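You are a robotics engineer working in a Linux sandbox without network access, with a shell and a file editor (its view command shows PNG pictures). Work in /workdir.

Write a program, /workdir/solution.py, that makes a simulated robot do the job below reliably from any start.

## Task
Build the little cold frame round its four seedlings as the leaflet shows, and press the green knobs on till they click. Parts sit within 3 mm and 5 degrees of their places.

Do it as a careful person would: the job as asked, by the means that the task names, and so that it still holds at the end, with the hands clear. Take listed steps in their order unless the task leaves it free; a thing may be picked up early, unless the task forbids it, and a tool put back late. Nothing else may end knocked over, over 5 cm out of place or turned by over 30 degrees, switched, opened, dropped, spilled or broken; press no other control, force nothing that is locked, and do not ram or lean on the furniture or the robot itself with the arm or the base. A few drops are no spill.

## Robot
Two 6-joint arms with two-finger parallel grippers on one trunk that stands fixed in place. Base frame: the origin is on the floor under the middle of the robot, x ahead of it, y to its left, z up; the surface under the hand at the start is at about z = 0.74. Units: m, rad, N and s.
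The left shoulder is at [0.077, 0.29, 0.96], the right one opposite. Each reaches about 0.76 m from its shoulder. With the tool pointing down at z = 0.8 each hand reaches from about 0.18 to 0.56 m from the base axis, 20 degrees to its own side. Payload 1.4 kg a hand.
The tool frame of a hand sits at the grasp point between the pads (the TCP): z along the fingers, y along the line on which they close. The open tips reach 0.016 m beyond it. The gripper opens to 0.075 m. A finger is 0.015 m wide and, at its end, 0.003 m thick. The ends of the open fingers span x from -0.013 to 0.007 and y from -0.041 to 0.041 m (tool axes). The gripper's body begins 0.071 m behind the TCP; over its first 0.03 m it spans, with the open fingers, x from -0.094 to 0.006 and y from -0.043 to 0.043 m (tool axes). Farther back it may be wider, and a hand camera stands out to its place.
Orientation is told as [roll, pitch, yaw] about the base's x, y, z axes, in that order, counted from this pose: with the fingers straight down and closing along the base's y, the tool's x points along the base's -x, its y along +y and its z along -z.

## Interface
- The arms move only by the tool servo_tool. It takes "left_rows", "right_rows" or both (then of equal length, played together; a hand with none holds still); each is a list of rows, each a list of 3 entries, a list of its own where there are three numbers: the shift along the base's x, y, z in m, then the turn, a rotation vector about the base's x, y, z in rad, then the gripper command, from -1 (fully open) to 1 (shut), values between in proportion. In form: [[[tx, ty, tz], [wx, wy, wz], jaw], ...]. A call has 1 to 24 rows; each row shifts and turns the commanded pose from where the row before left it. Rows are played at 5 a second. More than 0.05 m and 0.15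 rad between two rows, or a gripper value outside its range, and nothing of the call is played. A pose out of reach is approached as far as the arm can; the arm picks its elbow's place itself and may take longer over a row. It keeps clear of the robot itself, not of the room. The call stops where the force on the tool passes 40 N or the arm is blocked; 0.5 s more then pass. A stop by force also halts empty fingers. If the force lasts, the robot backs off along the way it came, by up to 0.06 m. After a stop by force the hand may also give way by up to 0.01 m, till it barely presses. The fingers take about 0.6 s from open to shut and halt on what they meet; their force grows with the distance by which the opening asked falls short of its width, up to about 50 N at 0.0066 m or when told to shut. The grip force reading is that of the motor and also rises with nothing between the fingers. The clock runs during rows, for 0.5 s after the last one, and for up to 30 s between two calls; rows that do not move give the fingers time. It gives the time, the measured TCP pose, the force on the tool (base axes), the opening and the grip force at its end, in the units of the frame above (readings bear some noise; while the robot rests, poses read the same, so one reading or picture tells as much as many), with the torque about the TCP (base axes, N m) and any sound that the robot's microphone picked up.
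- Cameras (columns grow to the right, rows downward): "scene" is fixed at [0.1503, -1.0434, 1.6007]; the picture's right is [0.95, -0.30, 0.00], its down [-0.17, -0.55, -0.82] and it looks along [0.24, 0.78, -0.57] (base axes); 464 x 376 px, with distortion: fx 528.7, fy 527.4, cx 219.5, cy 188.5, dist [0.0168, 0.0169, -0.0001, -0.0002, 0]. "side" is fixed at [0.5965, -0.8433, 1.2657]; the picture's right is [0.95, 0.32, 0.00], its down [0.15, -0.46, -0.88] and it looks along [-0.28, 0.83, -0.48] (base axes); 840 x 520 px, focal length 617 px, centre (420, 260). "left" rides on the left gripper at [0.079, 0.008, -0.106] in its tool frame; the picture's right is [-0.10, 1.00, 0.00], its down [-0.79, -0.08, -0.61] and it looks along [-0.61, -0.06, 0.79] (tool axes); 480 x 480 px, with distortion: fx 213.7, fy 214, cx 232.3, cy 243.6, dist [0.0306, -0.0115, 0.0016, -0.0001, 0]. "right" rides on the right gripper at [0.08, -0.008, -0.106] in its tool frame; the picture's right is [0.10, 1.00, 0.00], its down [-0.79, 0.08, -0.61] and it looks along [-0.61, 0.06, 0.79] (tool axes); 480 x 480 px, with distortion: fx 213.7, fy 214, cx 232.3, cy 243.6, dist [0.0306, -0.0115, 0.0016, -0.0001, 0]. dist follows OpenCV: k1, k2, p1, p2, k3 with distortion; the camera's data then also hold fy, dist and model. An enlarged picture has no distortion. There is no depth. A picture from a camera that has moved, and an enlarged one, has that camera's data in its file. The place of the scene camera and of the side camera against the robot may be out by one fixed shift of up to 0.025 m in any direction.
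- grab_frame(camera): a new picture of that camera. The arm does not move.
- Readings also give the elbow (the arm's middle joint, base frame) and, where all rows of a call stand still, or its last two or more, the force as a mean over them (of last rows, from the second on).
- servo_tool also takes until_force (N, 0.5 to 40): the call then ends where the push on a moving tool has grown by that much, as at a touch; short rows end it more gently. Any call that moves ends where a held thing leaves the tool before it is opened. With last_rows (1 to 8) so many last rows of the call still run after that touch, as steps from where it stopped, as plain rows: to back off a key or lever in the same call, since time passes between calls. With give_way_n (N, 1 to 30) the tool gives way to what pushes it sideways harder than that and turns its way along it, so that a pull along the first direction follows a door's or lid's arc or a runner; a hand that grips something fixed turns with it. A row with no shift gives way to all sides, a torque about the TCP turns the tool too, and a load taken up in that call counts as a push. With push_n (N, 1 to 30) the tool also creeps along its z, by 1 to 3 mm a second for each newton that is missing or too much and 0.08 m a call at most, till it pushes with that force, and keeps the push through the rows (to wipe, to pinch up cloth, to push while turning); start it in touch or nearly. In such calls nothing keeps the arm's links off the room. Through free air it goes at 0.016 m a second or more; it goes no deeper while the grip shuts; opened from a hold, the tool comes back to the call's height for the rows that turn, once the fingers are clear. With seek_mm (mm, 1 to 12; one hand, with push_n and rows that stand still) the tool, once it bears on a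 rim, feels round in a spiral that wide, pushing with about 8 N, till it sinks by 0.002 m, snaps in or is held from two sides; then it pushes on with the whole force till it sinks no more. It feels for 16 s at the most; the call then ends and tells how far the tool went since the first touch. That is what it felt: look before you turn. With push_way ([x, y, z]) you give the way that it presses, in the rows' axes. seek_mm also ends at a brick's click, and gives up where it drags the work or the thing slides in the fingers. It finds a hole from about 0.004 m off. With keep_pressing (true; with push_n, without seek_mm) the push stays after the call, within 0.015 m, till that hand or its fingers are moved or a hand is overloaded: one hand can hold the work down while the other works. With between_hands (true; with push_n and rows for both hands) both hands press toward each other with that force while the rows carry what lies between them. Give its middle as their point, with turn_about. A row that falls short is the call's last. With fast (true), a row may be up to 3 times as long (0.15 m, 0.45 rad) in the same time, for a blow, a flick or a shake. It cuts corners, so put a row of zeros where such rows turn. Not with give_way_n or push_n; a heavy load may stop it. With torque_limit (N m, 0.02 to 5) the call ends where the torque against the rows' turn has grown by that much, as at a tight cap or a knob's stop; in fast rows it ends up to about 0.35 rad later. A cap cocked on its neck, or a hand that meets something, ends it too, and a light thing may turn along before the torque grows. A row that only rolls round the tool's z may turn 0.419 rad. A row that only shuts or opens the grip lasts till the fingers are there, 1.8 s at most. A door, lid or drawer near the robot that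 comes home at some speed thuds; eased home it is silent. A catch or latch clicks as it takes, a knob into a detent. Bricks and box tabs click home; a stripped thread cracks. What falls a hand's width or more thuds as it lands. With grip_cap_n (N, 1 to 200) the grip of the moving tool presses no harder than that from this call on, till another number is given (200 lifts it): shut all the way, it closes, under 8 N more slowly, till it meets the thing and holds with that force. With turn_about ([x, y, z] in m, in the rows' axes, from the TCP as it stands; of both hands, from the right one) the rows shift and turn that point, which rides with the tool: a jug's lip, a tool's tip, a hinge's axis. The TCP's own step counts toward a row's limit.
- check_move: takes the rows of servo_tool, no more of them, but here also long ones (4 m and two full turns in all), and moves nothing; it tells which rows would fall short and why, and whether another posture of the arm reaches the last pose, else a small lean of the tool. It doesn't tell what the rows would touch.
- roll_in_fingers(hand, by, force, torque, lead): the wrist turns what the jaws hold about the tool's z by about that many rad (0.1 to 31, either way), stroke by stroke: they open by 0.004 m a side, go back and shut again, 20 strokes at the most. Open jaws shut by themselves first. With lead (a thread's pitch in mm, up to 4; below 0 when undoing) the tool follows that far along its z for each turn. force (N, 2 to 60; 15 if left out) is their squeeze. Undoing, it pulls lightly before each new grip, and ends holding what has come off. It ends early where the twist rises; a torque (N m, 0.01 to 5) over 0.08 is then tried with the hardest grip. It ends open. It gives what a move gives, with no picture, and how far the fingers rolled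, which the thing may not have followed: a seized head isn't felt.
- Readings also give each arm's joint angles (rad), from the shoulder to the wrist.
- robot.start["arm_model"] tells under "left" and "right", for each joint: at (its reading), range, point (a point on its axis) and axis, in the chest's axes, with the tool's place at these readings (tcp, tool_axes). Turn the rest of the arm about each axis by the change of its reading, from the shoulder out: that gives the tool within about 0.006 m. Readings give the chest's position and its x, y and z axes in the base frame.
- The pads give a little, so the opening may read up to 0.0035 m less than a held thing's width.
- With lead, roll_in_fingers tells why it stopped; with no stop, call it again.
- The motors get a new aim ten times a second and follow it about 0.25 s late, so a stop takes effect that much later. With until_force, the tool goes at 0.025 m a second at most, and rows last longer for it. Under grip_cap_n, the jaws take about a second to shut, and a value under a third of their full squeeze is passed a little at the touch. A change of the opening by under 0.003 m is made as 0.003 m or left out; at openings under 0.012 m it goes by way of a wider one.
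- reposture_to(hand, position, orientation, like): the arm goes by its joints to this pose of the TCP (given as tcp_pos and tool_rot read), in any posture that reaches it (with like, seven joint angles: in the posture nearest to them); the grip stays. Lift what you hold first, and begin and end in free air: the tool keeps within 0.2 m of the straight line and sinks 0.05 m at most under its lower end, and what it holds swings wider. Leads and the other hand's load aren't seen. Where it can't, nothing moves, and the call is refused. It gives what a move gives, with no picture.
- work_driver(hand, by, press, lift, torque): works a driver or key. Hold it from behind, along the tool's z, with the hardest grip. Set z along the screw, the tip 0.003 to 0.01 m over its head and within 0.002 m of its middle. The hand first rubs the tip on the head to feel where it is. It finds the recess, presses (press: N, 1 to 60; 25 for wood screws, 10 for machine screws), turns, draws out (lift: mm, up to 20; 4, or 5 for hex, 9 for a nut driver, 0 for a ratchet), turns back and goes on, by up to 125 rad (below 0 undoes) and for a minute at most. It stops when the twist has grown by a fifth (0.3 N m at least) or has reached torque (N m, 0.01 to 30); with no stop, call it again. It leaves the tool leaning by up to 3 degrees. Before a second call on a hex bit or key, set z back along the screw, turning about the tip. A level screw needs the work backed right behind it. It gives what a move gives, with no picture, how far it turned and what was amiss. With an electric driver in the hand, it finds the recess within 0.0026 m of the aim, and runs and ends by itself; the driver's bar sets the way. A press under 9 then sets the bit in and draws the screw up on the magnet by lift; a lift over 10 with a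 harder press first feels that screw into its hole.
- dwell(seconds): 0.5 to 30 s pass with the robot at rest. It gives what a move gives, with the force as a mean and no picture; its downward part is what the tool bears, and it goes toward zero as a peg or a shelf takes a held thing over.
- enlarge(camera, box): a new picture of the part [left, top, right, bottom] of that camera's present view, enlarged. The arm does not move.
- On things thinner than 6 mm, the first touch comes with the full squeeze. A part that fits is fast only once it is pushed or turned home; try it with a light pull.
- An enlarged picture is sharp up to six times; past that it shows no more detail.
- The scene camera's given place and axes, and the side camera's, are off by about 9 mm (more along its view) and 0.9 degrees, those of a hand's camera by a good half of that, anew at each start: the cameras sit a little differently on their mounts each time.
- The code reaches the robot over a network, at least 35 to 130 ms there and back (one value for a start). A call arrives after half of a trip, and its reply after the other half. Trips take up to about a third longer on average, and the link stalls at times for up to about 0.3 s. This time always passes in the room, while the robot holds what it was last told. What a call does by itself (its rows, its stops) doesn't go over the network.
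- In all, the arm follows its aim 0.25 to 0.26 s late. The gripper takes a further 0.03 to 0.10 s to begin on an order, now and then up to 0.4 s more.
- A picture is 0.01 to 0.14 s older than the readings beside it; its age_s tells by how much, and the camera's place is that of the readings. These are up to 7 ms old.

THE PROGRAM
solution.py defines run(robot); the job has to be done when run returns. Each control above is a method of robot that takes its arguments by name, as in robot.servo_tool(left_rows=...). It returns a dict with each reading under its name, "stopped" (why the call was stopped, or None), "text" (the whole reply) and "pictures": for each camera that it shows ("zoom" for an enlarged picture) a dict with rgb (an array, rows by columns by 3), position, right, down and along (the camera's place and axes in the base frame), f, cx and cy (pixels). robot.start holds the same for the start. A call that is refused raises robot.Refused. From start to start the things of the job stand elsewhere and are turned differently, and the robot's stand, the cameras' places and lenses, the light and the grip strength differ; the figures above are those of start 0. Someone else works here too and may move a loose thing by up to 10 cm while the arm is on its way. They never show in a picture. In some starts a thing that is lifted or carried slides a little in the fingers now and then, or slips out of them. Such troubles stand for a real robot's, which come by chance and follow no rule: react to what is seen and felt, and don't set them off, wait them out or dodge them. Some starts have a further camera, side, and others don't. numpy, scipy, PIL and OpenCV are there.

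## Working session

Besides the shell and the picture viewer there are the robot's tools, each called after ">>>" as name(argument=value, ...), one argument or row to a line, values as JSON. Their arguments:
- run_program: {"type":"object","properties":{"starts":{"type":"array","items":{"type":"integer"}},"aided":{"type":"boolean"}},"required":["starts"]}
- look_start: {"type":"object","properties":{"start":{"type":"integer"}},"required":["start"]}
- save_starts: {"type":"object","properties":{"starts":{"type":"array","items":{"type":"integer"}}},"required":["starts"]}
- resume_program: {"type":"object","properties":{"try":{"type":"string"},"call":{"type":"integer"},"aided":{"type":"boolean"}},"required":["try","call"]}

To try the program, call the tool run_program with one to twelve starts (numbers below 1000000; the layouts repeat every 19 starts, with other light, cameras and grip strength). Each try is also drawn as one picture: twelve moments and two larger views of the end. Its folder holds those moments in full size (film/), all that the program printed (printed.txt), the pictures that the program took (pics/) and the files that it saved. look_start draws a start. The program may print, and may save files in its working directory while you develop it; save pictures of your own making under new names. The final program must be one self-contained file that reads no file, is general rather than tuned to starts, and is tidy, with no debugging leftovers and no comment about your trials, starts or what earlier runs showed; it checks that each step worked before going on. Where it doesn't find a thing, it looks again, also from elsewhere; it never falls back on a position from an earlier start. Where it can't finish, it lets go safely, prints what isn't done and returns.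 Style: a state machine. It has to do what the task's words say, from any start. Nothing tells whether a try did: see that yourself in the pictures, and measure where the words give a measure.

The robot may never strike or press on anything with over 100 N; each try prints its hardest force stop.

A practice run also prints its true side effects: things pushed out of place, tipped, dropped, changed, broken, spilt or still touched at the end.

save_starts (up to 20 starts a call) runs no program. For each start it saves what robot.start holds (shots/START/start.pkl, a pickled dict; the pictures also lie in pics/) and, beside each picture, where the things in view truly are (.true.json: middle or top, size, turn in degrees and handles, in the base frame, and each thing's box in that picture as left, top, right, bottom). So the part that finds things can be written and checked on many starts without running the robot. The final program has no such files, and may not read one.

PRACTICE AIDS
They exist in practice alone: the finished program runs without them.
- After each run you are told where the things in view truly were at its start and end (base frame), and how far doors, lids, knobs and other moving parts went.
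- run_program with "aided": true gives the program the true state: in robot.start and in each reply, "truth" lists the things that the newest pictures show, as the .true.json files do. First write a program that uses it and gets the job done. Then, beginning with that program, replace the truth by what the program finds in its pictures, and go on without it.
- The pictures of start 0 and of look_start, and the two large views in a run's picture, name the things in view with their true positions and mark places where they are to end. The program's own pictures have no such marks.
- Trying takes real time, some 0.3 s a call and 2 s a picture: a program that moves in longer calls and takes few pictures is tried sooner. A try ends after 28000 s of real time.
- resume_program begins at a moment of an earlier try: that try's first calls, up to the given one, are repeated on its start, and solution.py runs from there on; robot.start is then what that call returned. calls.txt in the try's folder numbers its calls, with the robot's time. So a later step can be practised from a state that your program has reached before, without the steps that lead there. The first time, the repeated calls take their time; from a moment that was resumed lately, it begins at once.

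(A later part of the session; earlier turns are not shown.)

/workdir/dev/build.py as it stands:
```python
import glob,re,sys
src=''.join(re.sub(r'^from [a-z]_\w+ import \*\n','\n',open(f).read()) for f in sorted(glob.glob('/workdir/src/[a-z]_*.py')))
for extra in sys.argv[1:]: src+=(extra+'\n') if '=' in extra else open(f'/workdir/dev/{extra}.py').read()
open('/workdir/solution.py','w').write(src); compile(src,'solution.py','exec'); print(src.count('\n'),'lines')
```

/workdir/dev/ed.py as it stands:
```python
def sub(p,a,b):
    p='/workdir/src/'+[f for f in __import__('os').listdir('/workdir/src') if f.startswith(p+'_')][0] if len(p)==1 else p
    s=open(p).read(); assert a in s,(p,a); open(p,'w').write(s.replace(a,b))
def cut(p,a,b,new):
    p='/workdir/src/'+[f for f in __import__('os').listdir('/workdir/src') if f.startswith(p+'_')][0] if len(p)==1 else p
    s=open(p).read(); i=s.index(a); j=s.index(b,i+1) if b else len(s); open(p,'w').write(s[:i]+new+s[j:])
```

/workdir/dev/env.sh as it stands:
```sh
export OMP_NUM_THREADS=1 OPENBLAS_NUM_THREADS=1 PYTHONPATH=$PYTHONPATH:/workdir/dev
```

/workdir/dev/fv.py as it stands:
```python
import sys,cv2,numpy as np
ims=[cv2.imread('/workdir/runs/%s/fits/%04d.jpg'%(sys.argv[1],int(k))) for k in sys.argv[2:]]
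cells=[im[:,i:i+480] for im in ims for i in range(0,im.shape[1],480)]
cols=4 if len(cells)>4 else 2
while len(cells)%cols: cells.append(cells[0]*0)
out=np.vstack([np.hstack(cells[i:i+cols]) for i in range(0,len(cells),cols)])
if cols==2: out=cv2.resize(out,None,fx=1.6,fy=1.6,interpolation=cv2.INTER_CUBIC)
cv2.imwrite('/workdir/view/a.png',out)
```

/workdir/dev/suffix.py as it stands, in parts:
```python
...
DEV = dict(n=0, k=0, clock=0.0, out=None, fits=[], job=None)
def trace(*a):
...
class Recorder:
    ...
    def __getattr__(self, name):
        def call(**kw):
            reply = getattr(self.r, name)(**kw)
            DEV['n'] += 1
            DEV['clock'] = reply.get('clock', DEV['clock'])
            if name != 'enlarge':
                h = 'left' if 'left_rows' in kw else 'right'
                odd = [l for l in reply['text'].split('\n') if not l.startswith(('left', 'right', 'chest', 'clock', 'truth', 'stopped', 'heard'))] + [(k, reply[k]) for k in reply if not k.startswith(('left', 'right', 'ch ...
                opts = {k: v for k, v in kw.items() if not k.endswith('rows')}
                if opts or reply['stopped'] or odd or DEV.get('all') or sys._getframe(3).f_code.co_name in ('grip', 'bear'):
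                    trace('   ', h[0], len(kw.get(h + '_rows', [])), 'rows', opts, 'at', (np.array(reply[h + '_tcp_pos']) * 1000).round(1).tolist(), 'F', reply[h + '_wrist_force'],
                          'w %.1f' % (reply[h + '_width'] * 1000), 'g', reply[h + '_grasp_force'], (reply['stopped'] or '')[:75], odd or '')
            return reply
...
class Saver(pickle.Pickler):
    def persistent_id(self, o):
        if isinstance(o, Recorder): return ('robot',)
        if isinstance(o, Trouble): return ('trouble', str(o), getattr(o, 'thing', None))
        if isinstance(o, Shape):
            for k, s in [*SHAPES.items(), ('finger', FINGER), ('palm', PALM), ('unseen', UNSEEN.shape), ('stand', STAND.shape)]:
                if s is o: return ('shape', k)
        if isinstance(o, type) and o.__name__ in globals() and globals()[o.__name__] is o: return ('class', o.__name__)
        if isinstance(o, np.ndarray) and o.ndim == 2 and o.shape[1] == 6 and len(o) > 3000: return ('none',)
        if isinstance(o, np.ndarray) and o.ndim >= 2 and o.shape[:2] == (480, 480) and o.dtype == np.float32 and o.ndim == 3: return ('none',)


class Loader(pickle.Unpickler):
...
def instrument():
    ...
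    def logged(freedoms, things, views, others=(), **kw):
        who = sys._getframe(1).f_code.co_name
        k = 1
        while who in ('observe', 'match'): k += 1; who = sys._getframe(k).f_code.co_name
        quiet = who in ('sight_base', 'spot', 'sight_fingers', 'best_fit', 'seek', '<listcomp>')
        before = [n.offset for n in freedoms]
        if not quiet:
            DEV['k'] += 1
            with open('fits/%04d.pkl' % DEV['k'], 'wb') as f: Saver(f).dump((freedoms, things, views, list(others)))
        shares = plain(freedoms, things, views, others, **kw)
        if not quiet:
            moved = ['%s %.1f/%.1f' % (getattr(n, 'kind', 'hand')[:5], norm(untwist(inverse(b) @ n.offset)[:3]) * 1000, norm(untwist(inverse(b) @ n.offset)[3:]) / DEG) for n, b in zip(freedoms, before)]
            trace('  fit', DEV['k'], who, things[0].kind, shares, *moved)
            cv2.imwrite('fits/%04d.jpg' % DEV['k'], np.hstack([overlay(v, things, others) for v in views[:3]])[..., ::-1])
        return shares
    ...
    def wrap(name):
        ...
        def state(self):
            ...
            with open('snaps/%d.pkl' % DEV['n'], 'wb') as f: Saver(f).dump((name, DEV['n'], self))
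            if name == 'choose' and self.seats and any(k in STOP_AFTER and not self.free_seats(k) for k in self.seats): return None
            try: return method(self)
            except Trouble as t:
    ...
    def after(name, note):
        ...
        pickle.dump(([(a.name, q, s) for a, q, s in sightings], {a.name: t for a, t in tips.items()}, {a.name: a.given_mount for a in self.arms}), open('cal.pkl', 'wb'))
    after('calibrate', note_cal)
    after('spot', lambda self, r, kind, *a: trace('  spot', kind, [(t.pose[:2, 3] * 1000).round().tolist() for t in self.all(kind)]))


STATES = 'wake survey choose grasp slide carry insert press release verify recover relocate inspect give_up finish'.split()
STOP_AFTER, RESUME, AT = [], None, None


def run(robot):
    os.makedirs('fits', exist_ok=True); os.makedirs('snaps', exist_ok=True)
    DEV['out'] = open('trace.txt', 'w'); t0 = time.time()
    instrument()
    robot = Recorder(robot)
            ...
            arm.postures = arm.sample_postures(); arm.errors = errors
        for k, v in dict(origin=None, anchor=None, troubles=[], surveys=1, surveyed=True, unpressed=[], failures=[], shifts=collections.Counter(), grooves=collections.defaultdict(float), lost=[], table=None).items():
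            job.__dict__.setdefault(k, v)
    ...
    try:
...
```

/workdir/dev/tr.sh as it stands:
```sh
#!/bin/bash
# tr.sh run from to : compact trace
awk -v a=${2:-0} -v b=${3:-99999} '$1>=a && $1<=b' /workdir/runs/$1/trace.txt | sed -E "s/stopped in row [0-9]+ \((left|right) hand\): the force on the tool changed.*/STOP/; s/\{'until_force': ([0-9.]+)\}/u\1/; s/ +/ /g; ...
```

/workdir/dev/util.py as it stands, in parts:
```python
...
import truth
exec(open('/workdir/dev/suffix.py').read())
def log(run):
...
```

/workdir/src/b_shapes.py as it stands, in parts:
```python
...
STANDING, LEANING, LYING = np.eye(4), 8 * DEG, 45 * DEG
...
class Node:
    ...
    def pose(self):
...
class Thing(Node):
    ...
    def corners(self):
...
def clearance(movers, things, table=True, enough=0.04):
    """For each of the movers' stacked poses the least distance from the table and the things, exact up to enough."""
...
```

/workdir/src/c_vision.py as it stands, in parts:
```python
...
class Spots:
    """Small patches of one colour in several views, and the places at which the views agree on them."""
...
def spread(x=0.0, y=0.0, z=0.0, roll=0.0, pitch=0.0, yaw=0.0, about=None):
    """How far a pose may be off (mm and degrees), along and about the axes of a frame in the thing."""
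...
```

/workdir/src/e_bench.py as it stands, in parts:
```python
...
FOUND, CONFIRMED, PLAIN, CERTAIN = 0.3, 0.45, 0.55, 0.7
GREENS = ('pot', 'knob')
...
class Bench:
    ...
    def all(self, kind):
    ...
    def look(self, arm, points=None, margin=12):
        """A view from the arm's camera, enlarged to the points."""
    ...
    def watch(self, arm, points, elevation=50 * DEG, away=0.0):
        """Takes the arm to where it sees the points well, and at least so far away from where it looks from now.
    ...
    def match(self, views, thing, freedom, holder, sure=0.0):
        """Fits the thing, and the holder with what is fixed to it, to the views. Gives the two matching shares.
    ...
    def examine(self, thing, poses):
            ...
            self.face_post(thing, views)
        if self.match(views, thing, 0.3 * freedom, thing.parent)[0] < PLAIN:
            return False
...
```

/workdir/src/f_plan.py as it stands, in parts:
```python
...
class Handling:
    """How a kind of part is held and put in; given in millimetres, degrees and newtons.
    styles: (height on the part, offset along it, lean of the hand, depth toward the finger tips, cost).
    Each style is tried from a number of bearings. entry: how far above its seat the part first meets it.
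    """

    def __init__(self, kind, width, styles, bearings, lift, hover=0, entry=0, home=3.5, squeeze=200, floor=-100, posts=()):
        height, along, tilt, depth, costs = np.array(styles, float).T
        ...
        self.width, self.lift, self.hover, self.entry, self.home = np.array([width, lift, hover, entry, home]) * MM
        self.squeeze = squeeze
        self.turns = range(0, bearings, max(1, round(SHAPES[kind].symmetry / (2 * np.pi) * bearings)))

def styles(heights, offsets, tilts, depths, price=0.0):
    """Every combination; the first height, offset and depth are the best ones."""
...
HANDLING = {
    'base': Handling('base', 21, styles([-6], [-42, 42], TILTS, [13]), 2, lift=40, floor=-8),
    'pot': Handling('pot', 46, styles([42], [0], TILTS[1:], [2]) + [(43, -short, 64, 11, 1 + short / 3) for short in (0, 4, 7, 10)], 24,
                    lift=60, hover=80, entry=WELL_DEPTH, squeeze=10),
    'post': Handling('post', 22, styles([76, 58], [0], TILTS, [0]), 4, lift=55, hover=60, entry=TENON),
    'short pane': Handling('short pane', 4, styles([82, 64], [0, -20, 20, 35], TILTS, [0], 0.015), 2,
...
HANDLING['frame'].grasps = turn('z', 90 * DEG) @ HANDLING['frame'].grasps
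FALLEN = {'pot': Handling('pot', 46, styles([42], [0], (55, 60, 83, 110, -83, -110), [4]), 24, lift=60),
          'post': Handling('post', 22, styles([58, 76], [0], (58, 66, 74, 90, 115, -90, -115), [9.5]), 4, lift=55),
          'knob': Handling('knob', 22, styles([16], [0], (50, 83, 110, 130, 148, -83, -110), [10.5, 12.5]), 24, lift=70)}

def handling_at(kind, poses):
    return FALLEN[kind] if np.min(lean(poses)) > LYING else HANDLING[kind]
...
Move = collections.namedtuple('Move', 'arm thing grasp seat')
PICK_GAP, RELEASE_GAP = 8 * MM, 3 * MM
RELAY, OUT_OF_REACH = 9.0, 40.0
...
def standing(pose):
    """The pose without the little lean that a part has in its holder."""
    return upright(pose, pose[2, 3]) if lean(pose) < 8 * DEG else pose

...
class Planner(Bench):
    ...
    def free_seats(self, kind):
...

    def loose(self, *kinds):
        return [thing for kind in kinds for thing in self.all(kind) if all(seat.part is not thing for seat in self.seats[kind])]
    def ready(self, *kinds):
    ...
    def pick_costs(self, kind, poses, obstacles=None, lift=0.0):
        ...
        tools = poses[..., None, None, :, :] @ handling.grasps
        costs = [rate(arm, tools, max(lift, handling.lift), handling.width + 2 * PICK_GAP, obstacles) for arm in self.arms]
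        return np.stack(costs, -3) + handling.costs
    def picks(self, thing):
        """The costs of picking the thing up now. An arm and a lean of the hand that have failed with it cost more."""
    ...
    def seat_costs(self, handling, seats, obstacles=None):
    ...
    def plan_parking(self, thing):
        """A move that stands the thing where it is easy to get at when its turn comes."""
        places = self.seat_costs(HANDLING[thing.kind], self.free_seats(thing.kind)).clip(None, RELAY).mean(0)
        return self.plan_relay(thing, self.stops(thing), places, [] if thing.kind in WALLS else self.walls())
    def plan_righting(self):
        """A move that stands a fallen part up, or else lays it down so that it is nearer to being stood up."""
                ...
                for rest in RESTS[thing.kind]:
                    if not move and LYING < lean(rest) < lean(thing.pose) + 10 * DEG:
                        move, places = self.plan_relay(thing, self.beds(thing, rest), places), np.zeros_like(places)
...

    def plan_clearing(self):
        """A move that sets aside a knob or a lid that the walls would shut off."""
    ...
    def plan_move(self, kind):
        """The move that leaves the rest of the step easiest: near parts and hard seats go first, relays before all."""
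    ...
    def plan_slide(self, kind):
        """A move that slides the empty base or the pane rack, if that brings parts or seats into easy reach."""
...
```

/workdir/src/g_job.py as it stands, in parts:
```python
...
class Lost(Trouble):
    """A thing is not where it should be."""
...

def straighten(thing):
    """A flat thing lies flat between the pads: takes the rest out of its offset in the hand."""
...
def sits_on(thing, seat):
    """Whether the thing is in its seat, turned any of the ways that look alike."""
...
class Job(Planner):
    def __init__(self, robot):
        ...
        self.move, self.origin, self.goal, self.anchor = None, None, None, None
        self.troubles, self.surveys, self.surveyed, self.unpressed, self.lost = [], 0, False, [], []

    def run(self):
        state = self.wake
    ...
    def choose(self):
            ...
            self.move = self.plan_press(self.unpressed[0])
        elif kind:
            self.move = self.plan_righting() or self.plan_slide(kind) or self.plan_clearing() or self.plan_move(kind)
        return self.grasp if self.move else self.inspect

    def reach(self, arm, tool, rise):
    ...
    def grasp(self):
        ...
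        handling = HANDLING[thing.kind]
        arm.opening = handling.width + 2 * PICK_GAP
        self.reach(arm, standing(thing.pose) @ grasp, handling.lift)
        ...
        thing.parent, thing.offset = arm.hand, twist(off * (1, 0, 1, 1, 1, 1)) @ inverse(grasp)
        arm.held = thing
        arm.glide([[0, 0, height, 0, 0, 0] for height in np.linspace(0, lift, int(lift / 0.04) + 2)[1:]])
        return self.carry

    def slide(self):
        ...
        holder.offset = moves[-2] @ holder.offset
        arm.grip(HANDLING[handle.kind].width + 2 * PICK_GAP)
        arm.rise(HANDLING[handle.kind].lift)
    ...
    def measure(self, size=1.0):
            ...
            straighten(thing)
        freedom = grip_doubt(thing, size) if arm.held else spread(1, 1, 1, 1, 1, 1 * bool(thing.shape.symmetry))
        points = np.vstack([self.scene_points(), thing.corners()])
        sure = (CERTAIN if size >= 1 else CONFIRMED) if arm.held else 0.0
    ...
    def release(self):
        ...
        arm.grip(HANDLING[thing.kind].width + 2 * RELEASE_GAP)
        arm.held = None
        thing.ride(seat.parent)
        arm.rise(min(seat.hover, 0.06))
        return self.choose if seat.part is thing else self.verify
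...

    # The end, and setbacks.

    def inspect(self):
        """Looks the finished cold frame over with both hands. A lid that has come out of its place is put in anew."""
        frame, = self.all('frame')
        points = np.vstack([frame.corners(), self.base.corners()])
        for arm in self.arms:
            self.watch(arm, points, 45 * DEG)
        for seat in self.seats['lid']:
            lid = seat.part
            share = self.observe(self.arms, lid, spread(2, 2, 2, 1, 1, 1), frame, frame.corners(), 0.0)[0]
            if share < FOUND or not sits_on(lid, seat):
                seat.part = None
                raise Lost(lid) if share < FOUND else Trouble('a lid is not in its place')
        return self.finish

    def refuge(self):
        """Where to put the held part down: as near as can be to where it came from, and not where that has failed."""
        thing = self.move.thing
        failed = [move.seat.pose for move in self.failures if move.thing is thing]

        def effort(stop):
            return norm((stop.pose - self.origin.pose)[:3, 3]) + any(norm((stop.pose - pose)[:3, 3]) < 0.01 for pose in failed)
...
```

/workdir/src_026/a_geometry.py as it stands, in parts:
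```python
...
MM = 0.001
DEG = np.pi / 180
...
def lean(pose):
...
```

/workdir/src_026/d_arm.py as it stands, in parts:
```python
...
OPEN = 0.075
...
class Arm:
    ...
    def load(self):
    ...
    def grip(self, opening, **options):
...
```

```bash
cd /workdir/dev; . ./env.sh; cat > /tmp/e.py <<'EOF'
from ed import *
sub('f','''    Each style is tried from a number of bearings. entry: how far above its seat the part first meets it.
''','''    Each style is tried from a number of bearings. entry: how far above its seat the part first meets it.
    gap: how far each open finger keeps from it.
''')
sub('f','squeeze=200, floor=-100, posts=()):','squeeze=200, gap=8, floor=-100, posts=()):')
sub('f','''        self.squeeze = squeeze
''','''        self.squeeze, self.opening = squeeze, (width + 2 * gap) * MM
''')
cut('f',"FALLEN = {",'def handling_at','''FALLEN = {'pot': Handling('pot', 46, styles([42, 30], [0], (30, 45, 55, 60, 83, 110, -30, -83, -110), [4, 10]), 24, lift=60, gap=4),
          'post': Handling('post', 22, styles([58, 76, 30], [0], (58, 66, 74, 90, 115, -90, -115), [9.5]), 4, lift=55, gap=5),
          'knob': Handling('knob', 22, styles([16], [0], (50, 83, 110, 130, 148, -83, -110), [10.5, 12.5]), 24, lift=70, gap=5)}


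''')
sub('f','PICK_GAP, RELEASE_GAP = 8 * MM, 3 * MM','RELEASE_GAP = 3 * MM')
sub('f','handling.width + 2 * PICK_GAP','handling.opening')
sub('f','if lean(pose) < 8 * DEG else','if lean(pose) < LEANING else')
sub('f','LYING < lean(rest) < lean(thing.pose) + 10 * DEG','LYING < lean(rest) < max(lean(thing.pose), np.pi / 2) + 10 * DEG')
sub('f','''    def plan_clearing(self):''','''    def plan_freeing(self):
        """A move that sets aside a neighbour of a fallen part that no hand can get at."""
        for thing in self.loose(*FALLEN):
            if lean(thing.pose) > LEANING and not np.isfinite(self.picks(thing).min()):
                gaps = {other: clearance([thing], [other], table=False)[0] for other in self.all('pot') + self.ready('knob', 'lid', 'frame')}
                for other in sorted(gaps, key=gaps.get):
                    move = other is not thing and gaps[other] < 0.025 and self.plan_parking(other)
                    if move:
                        return move
        return None

    def plan_clearing(self):''')
sub('f','''self.seat_costs(HANDLING[thing.kind], self.free_seats(thing.kind)).clip''','''self.seat_costs(HANDLING[thing.kind], self.free_seats(thing.kind) or self.seats[thing.kind]).clip''')
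sub('g','arm.opening = handling.width + 2 * PICK_GAP','arm.opening = handling_at(thing.kind, thing.pose).opening')
sub('g','HANDLING[handle.kind].width + 2 * PICK_GAP','HANDLING[handle.kind].opening')
sub('g','handling.width + 2 * PICK_GAP','handling.opening')
sub('g','''        elif kind:
            self.move = self.plan_righting() or self.plan_slide(kind) or self.plan_clearing() or self.plan_move(kind)
        return self.grasp if self.move else self.inspect
''','''        elif self.unchecked and not any(map(self.free_seats, self.unchecked[0])):
            return self.inspect
        elif kind:
            self.move = (self.plan_righting() or self.plan_freeing() or self.plan_slide(kind) or self.plan_clearing()
                         or self.plan_move(kind))
        return self.grasp if self.move else self.finish
''')
sub('g','''        self.troubles, self.surveys, self.surveyed, self.unpressed, self.lost = [], 0, False, [], []
''','''        self.troubles, self.surveys, self.surveyed, self.unpressed, self.lost = [], 0, False, [], []
        self.unchecked = [['pot'], ['pot', 'post'], ['lid']]
''')
sub('g','''        arm.held = thing
''','''        arm.held = thing
        self.unseat(thing)
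''')
sub('f','''    def loose(self, *kinds):''','''    def unseat(self, thing):
        for seat in self.seats[thing.kind]:
            if seat.part is thing:
                seat.part = None

    def loose(self, *kinds):''')
cut('g','''    # The end, and setbacks.''','''    def refuge''','''    def inspect(self):
        """Looks a finished step over with both hands. A part that has come out of its place is put in anew."""
        seats = [seat for kind in self.unchecked[0] for seat in self.seats[kind]]
        points = np.vstack([seats[0].parent.corners()] + [seat.part.corners()[::8] for seat in seats])
        for elevation, away in ((45, 0.0), (65, 0.12)):
            for arm in self.arms:
                self.watch(arm, points, elevation * DEG, away)
            views = [self.look(arm, points, 25) for arm in self.arms]
            shares = [self.match(views, seat.part, seat_doubt(seat.part), seat.parent)[0] for seat in seats]
            seats = [seat for seat, share in zip(seats, shares) if share < CONFIRMED or not sits_on(seat.part, seat)]
            if not seats:
                self.unchecked.pop(0)
                return self.choose
        thing = seats[0].part
        self.unseat(thing)
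        raise Lost(thing)

    # Setbacks, and the end.

''')
sub('g','''spread(1, 1, 1, 1, 1, 1 * bool(thing.shape.symmetry))
        points''','''seat_doubt(thing)
        points''')
sub('g','''def straighten(thing):''','''def seat_doubt(thing):
    """How a thing may stand otherwise where it has been put."""
    return spread(1, 1, 1, 1, 1, 1 * bool(thing.shape.symmetry))


def straighten(thing):''')

# ---- harness
S='/workdir/dev/suffix.py'
sub(S,'''            reply = getattr(self.r, name)(**kw)
''','''            drop = DEV.get('drop')
            if drop and name == 'servo_tool' and drop[0].name + '_rows' in kw and drop[1] in [f.name for f in traceback.extract_stack()]:
                key, DEV['drop'] = drop[0].name + '_rows', None
                k = int(drop[2] * max(len(kw[key]) - 2, 0))
                rows = kw[key][:k] + [[r[0], r[1], 1 - 2 * (HANDLING[drop[0].held.kind].width + 0.012) / OPEN] for r in kw[key][k:k + 2]]
                self.r.servo_tool(**{key: rows})
                reply = self.r.servo_tool(**{key: [[[0, 0, 0], [0, 0, 0], rows[-1][2]]] * 2 + [[[0, 0, 0], [0, 0, 0], 1]] * 3})
                reply['stopped'] = 'test: the held thing left the tool'
                DEV['n'] += 1
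            else:
                reply = getattr(self.r, name)(**kw)
''')
sub(S,'''            if name == 'choose' and self.seats and any(k in STOP_AFTER and not self.free_seats(k) for k in self.seats): return None
''','''            if name == 'choose' and self.seats and any(k in STOP_AFTER and not self.free_seats(k) and self.unchecked[0][-1] != k for k in self.seats): return None
            if name == 'carry' and m.seat in self.seats[m.thing.kind]:
                n = len(self.seats[m.thing.kind]) - len(self.free_seats(m.thing.kind))
                rng = np.random.default_rng([n, int(self.arms[0].lens['f'] * 100), len(m.thing.kind)])
                if n in DROPS.get(m.thing.kind, []):
                    DROPS[m.thing.kind].remove(n)
                    DEV['drop'] = (m.arm, 'travel' if rng.random() < .8 else 'align', rng.random())
''')
sub(S,'STOP_AFTER, RESUME, AT = [], None, None','STOP_AFTER, RESUME, AT, DROPS = [], None, None, {}')
sub(S,'lost=[], table=None)',"lost=[], table=None, unchecked=[u for u in [['pot'], ['pot', 'post'], ['lid']] if not job.seats or job.free_seats(u[-1])])")
sub(S,'''    after('calibrate', note_cal)
''','''    after('calibrate', note_cal)
    seek = Job.seek
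    def noted_seek(self, thing, views, others):
        with open('fits/seek%d.pkl' % DEV['n'], 'wb') as f: Saver(f).dump((self, thing, views, others))
        r = seek(self, thing, views, others)
        trace('  seek', thing.kind, r, thing.pose[:3, 3] * 1000, 'lean %.0f' % (lean(thing.pose) / DEG), bool(thing.parent)); return r
    Job.seek = noted_seek
    take = Spots.take_best
    def noted_take(self):
        r = take(self); trace('  green', r[0] * 1000, '%.2f' % r[1]); return r
    Spots.take_best = noted_take
''')
sub(S,"o.dtype == np.float32 and o.ndim == 3: return ('none',)","o.dtype == np.float32 and o.ndim == 3: return ('none',)\n        if isinstance(o, dict) and 'leaf' in o and 'pale' in o: return ('none',)")
sub(S,"'best_fit', 'seek', '<listcomp>')","'best_fit', '<lambda>')")
sub(S,"while who in ('observe', 'match'): k += 1","while who in ('observe', 'match', '<listcomp>'): k += 1")
EOF
python /tmp/e.py; python --version; python build.py suffix "RESUME='/workdir/runs/026_start34/snaps/134.pkl'" "STOP_AFTER=['pot']"; ls ../runs/026_start34/snaps | sort -n | head -30 | tr '\n' ' '; df -h /workdir | tail -1; du -sh ../runs
```

```text
Python 3.13.15
2341 lines
40.pkl 62.pkl 76.pkl 78.pkl 85.pkl 87.pkl 88.pkl 98.pkl 102.pkl 117.pkl 119.pkl 121.pkl 130.pkl 132.pkl 134.pkl 177.pkl 224.pkl 274.pkl 326.pkl 377.pkl 428.pkl 479.pkl 529.pkl 580.pkl 631.pkl /dev/vda        252G   13G   69G  16% /
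11G	../runs
```

>>> resume_program(
  try="026_start34",
  call=134,
)

```text
start 34: the program ran to its end; ended at 398 s after 168 calls; force stops 0; side effects: none; picture: runs/028_start34/film.png
truly, at the start (base frame, m): frame base middle [0.434, 0.161, 0.751], turned -83.0 degrees; potted seedling middle [0.752, -0.027, 0.776], turned -171.0 degrees; potted seedling middle [0.453, -0.103, 0.776], turned -23.0 degrees; potted seedling middle [0.427, -0.193, 0.776], turned -155.0 degrees; potted seedling middle [0.391, -0.326, 0.776], turned 97.0 degrees; corner post middle [0.543, -0.02, 0.814], turned 175.0 degrees; corner post middle [0.538, -0.076, 0.814], turned 85.0 degrees; corner post middle [0.534, -0.132, 0.814], turned 175.0 degrees; corner post middle [0.529, -0.187, 0.814], turned 85.0 degrees; short pane middle [0.496, 0.446, 0.791], turned -81.0 degrees; short pane middle [0.536, 0.452, 0.791], turned -81.0 degrees; long pane middle [0.575, 0.459, 0.791], turned -81.0 degrees; long pane middle [0.615, 0.465, 0.791], turned -81.0 degrees; top frame middle [0.355, 0.484, 0.748], turned -93.0 degrees; frame lid middle [0.317, -0.03, 0.755], turned -91.0 degrees; frame lid middle [0.302, -0.171, 0.755], turned -82.0 degrees
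truly, at the end (base frame, m): frame base middle [0.434, 0.161, 0.751], turned -83.0 degrees; potted seedling middle [0.399, 0.2, 0.788], turned -154.0 degrees; potted seedling middle [0.409, 0.114, 0.788], turned 28.0 degrees; potted seedling middle [0.457, 0.206, 0.788], turned 39.0 degrees; potted seedling middle [0.469, 0.122, 0.788], turned 89.0 degrees; corner post middle [0.543, -0.02, 0.814], turned 175.0 degrees; corner post middle [0.538, -0.076, 0.814], turned 85.0 degrees; corner post middle [0.534, -0.132, 0.814], turned 175.0 degrees; corner post middle [0.529, -0.187, 0.814], turned 85.0 degrees; short pane middle [0.496, 0.446, 0.791], turned -81.0 degrees; short pane middle [0.536, 0.452, 0.791], turned -81.0 degrees; long pane middle [0.575, 0.459, 0.791], turned -81.0 degrees; long pane middle [0.615, 0.465, 0.791], turned -81.0 degrees; top frame middle [0.355, 0.484, 0.748], turned -93.0 degrees; frame lid middle [0.317, -0.03, 0.755], turned -91.0 degrees; frame lid middle [0.302, -0.171, 0.755], turned -82.0 degrees
done {'pot': 4, 'post': 0, 'short pane': 0, 'long pane': 0, 'frame': 0, 'knob': 0, 'lid': 0} real 229 cpu 33
```

```bash
cd /workdir; W=150 bash dev/tr.sh 028_start34 | grep -E "STATE (grasp|inspect)|TROUBLE|green|seek|examine|inspect"
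```

```text
165 fit 16 seek pot [0.01] hand 0.6/0.6 hand 0.7/0.2 hand 0.0/0.0 pot 3.2/1.2
165 JUMP 17 seek pot [0.01] 5.4/0.8 [ 614.61 -332.89 82.93] [ 0.62 -0. -0.79]
165 green [ 372. -126. 768.] 3.35
169 JUMP 18 examine pot [0.58] 47.9/161.4 [ 432.97 -150.3 753.84] [-0.9 0.42 0.14]
169 fit 19 examine pot [0.57] hand 0.7/0.2 hand 0.8/0.1 pot 0.8/0.1
169 seek pot True [ 432.64 -150.52 756.84] lean 82 False
169 STATE grasp left pot [ 432.64 -150.52 756.84] to [270. 300. 740.] tilt 30
197 STATE grasp left pot [270.13 299.74 740.03] to [452. 204. 752.] tilt 20
223 STATE grasp right pot [ 444.34 -106.51 740. ] to [402. 115. 752.] tilt 30
247 STATE grasp right pot [744.66 -32.76 740. ] to [392. 198. 752.] tilt 64
298 STATE inspect
302 fit 54 inspect pot [0.76 0.96] base 0.9/0.2 hand 0.8/0.1 hand 3.7/0.4 pot 0.2/0.2
302 fit 55 inspect pot [0.77 0.97] base 0.1/0.0 hand 0.0/0.0 hand 0.2/0.1 pot 0.5/0.5
302 fit 56 inspect pot [0.79 0.97] base 0.1/0.0 hand 0.2/0.0 hand 0.1/0.0 pot 0.6/0.6
302 fit 57 inspect pot [0.77 0.97] base 0.1/0.0 hand 0.2/0.0 hand 0.1/0.0 pot 0.0/0.2
```

```bash
cd /workdir/dev; . ./env.sh; W=150 bash tr.sh 026_start34 128 136; python - <<'EOF'
from util import *
name,n,job=load('/workdir/runs/026_start34/snaps/134.pkl')
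print(name,n,job.lost,[(t.parent,t.pose[:3,3]) for t in job.all('pot')], job.origin.parent, job.origin.offset[:3,3])
EOF
W=150 bash tr.sh 028_start34 134 166 | grep -v check_rack; python fv.py 028_start34 16 19
```

```text
128 fit 32 sight pot [0.78] hand 0.5/0.1 pot 0.7/0.0
129 r 1 rows {'grip_cap_n': 10} at [426.6, -186.7, 788.9] F [0.4, 0.5, -0.1] w 44.7 g 6.5 
130 STATE carry
131 fit 33 carry pot [0.61] pot 1.2/1.2
132 r 11 rows {} at [478.3, -90.2, 919.9] F [-1.2, -0.7, -0.1] w 34.5 g 0.1 stopped in row 5 (right hand): the held thing left the tool; the commanded
132 TROUBLE the right arm was stopped on its way: stopped in row 5 (right hand): the held thing left the tool; the commanded pose is now the measured 
132 STATE recover
133 r 1 rows {} at [478.2, -89.7, 920.2] F [-0.8, -0.8, -0.1] w 62.6 g 0.1 
134 STATE choose
134 STATE survey
survey 134 [<b_shapes.Thing object at 0x7fd0ff532e40>] [(None, array([ 0.74, -0.03,  0.74])), (<b_shapes.Thing object at 0x7fd114cc5b00>, array([0.46, 0.12, 0.75])), (<b_shapes.Node object at 0x7fd0ff9f3d90>, array([ 0.62, -0.34,  0.08])), (None, array([ 0.44, -0.11,  0.74]))] None [ 0.42 -0.19  0.74]
134 STATE survey
157 JUMP 1 find_again base [0.57] 0.6/0.2 [426.68 159.2 762. ] [0. 0. 1.]
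157 JUMP 2 find_again post rack [0.55] 0.7/0.7 [ 526.78 -108.64 736.89] [0. 0. 1.]
157 JUMP 3 find_again pane rack [0.56] 2.1/0.6 [548.42 451.35 741.29] [0. 0. 1.]
165 fit 16 seek pot [0.01] hand 0.6/0.6 hand 0.7/0.2 hand 0.0/0.0 pot 3.2/1.2
165 JUMP 17 seek pot [0.01] 5.4/0.8 [ 614.61 -332.89 82.93] [ 0.62 -0. -0.79]
165 green [ 372. -126. 768.] 3.35
```

View /workdir/view/a.png

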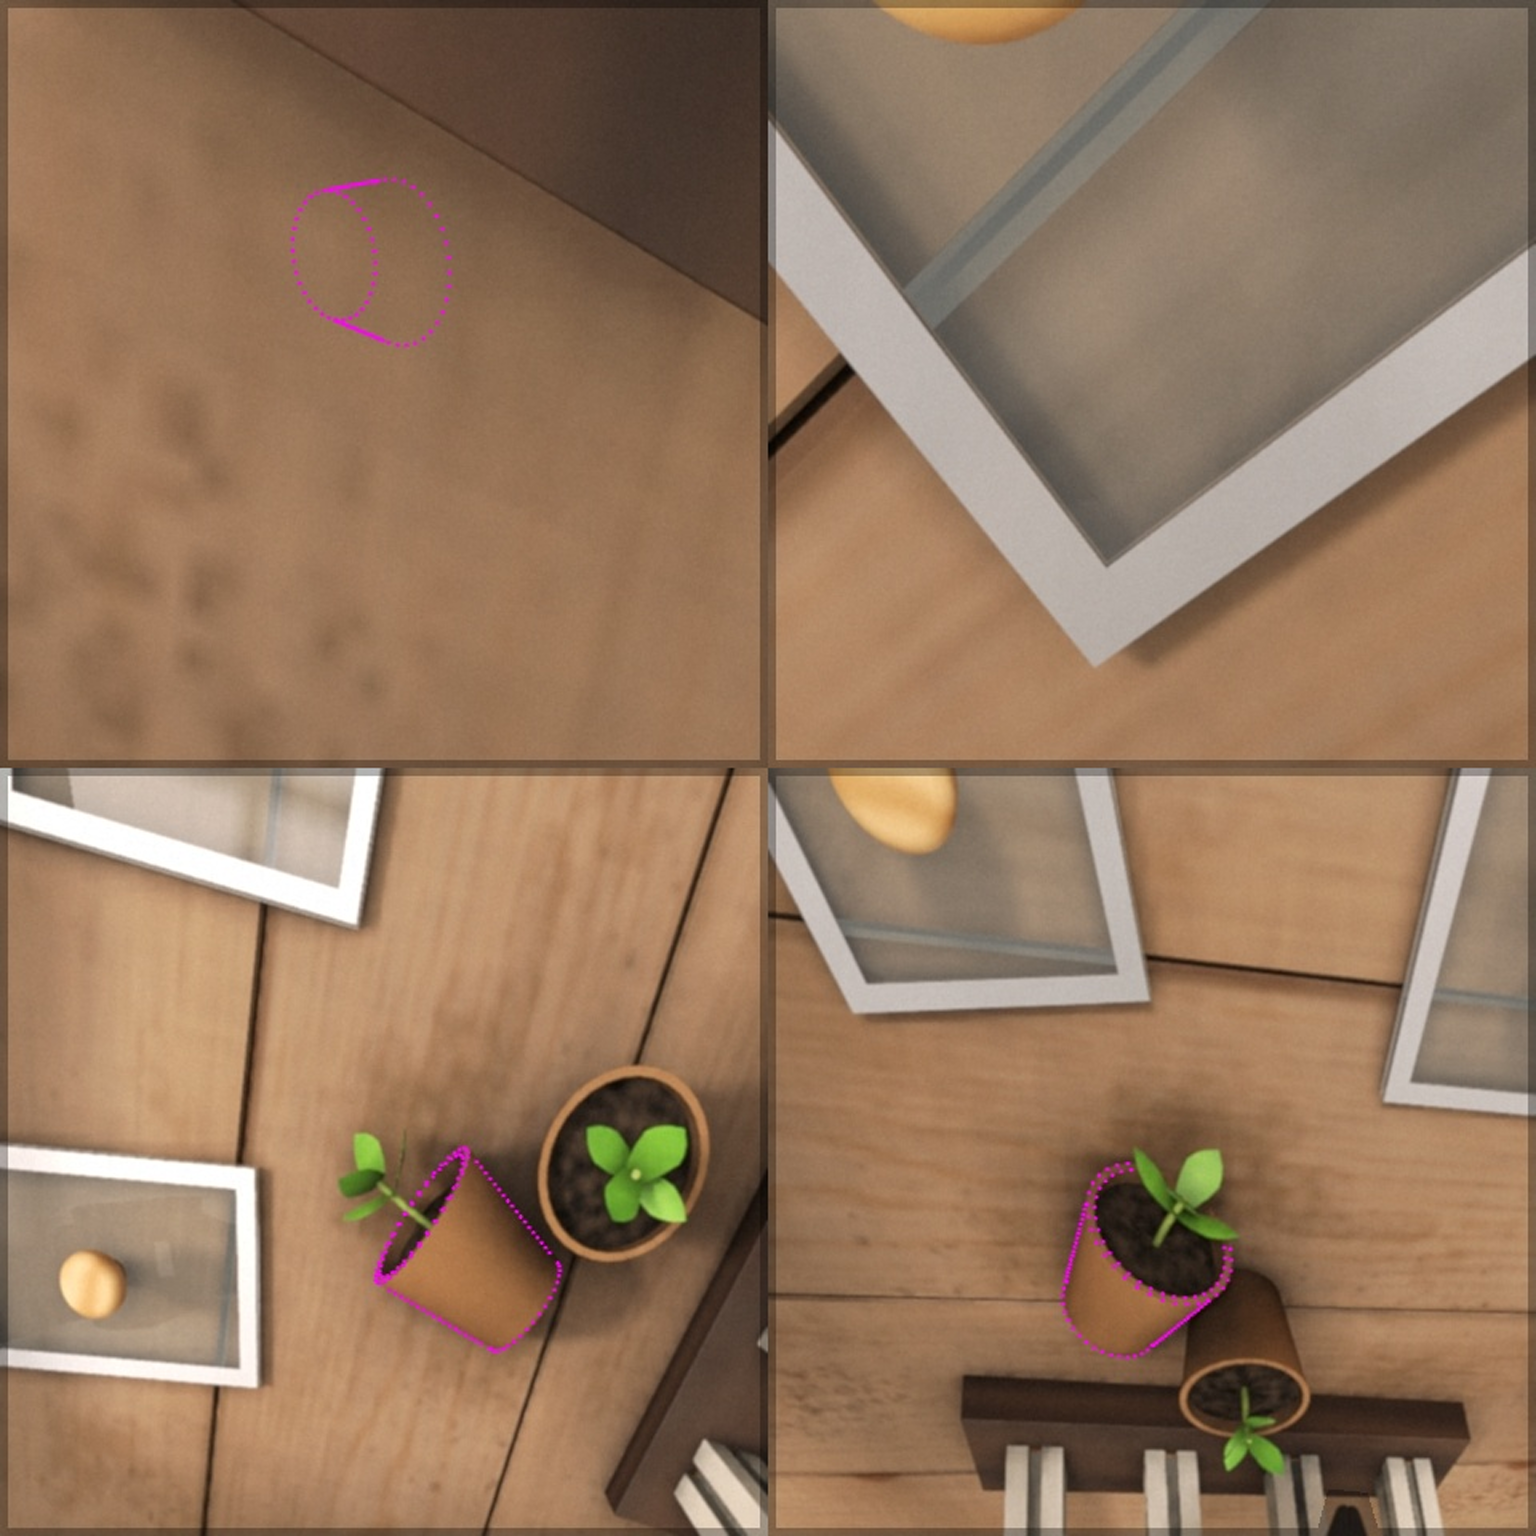

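```bash
cd /workdir/dev; . ./env.sh; cat > /tmp/e.py <<'EOF'
from ed import *
sub('g','''        arm.grip(handling.opening)
        arm.held = None
''','''        arm.held = None
        arm.grip(handling.opening)
''')
sub('e','''thing.parent)[0] < PLAIN:''','''thing.parent)[0] < (CONFIRMED if thing.kind in GREENS else PLAIN):''')
EOF
python /tmp/e.py; python build.py suffix "STOP_AFTER=['pot']" "DROPS={'pot':[1,3]}"
```

```text
2341 lines
```

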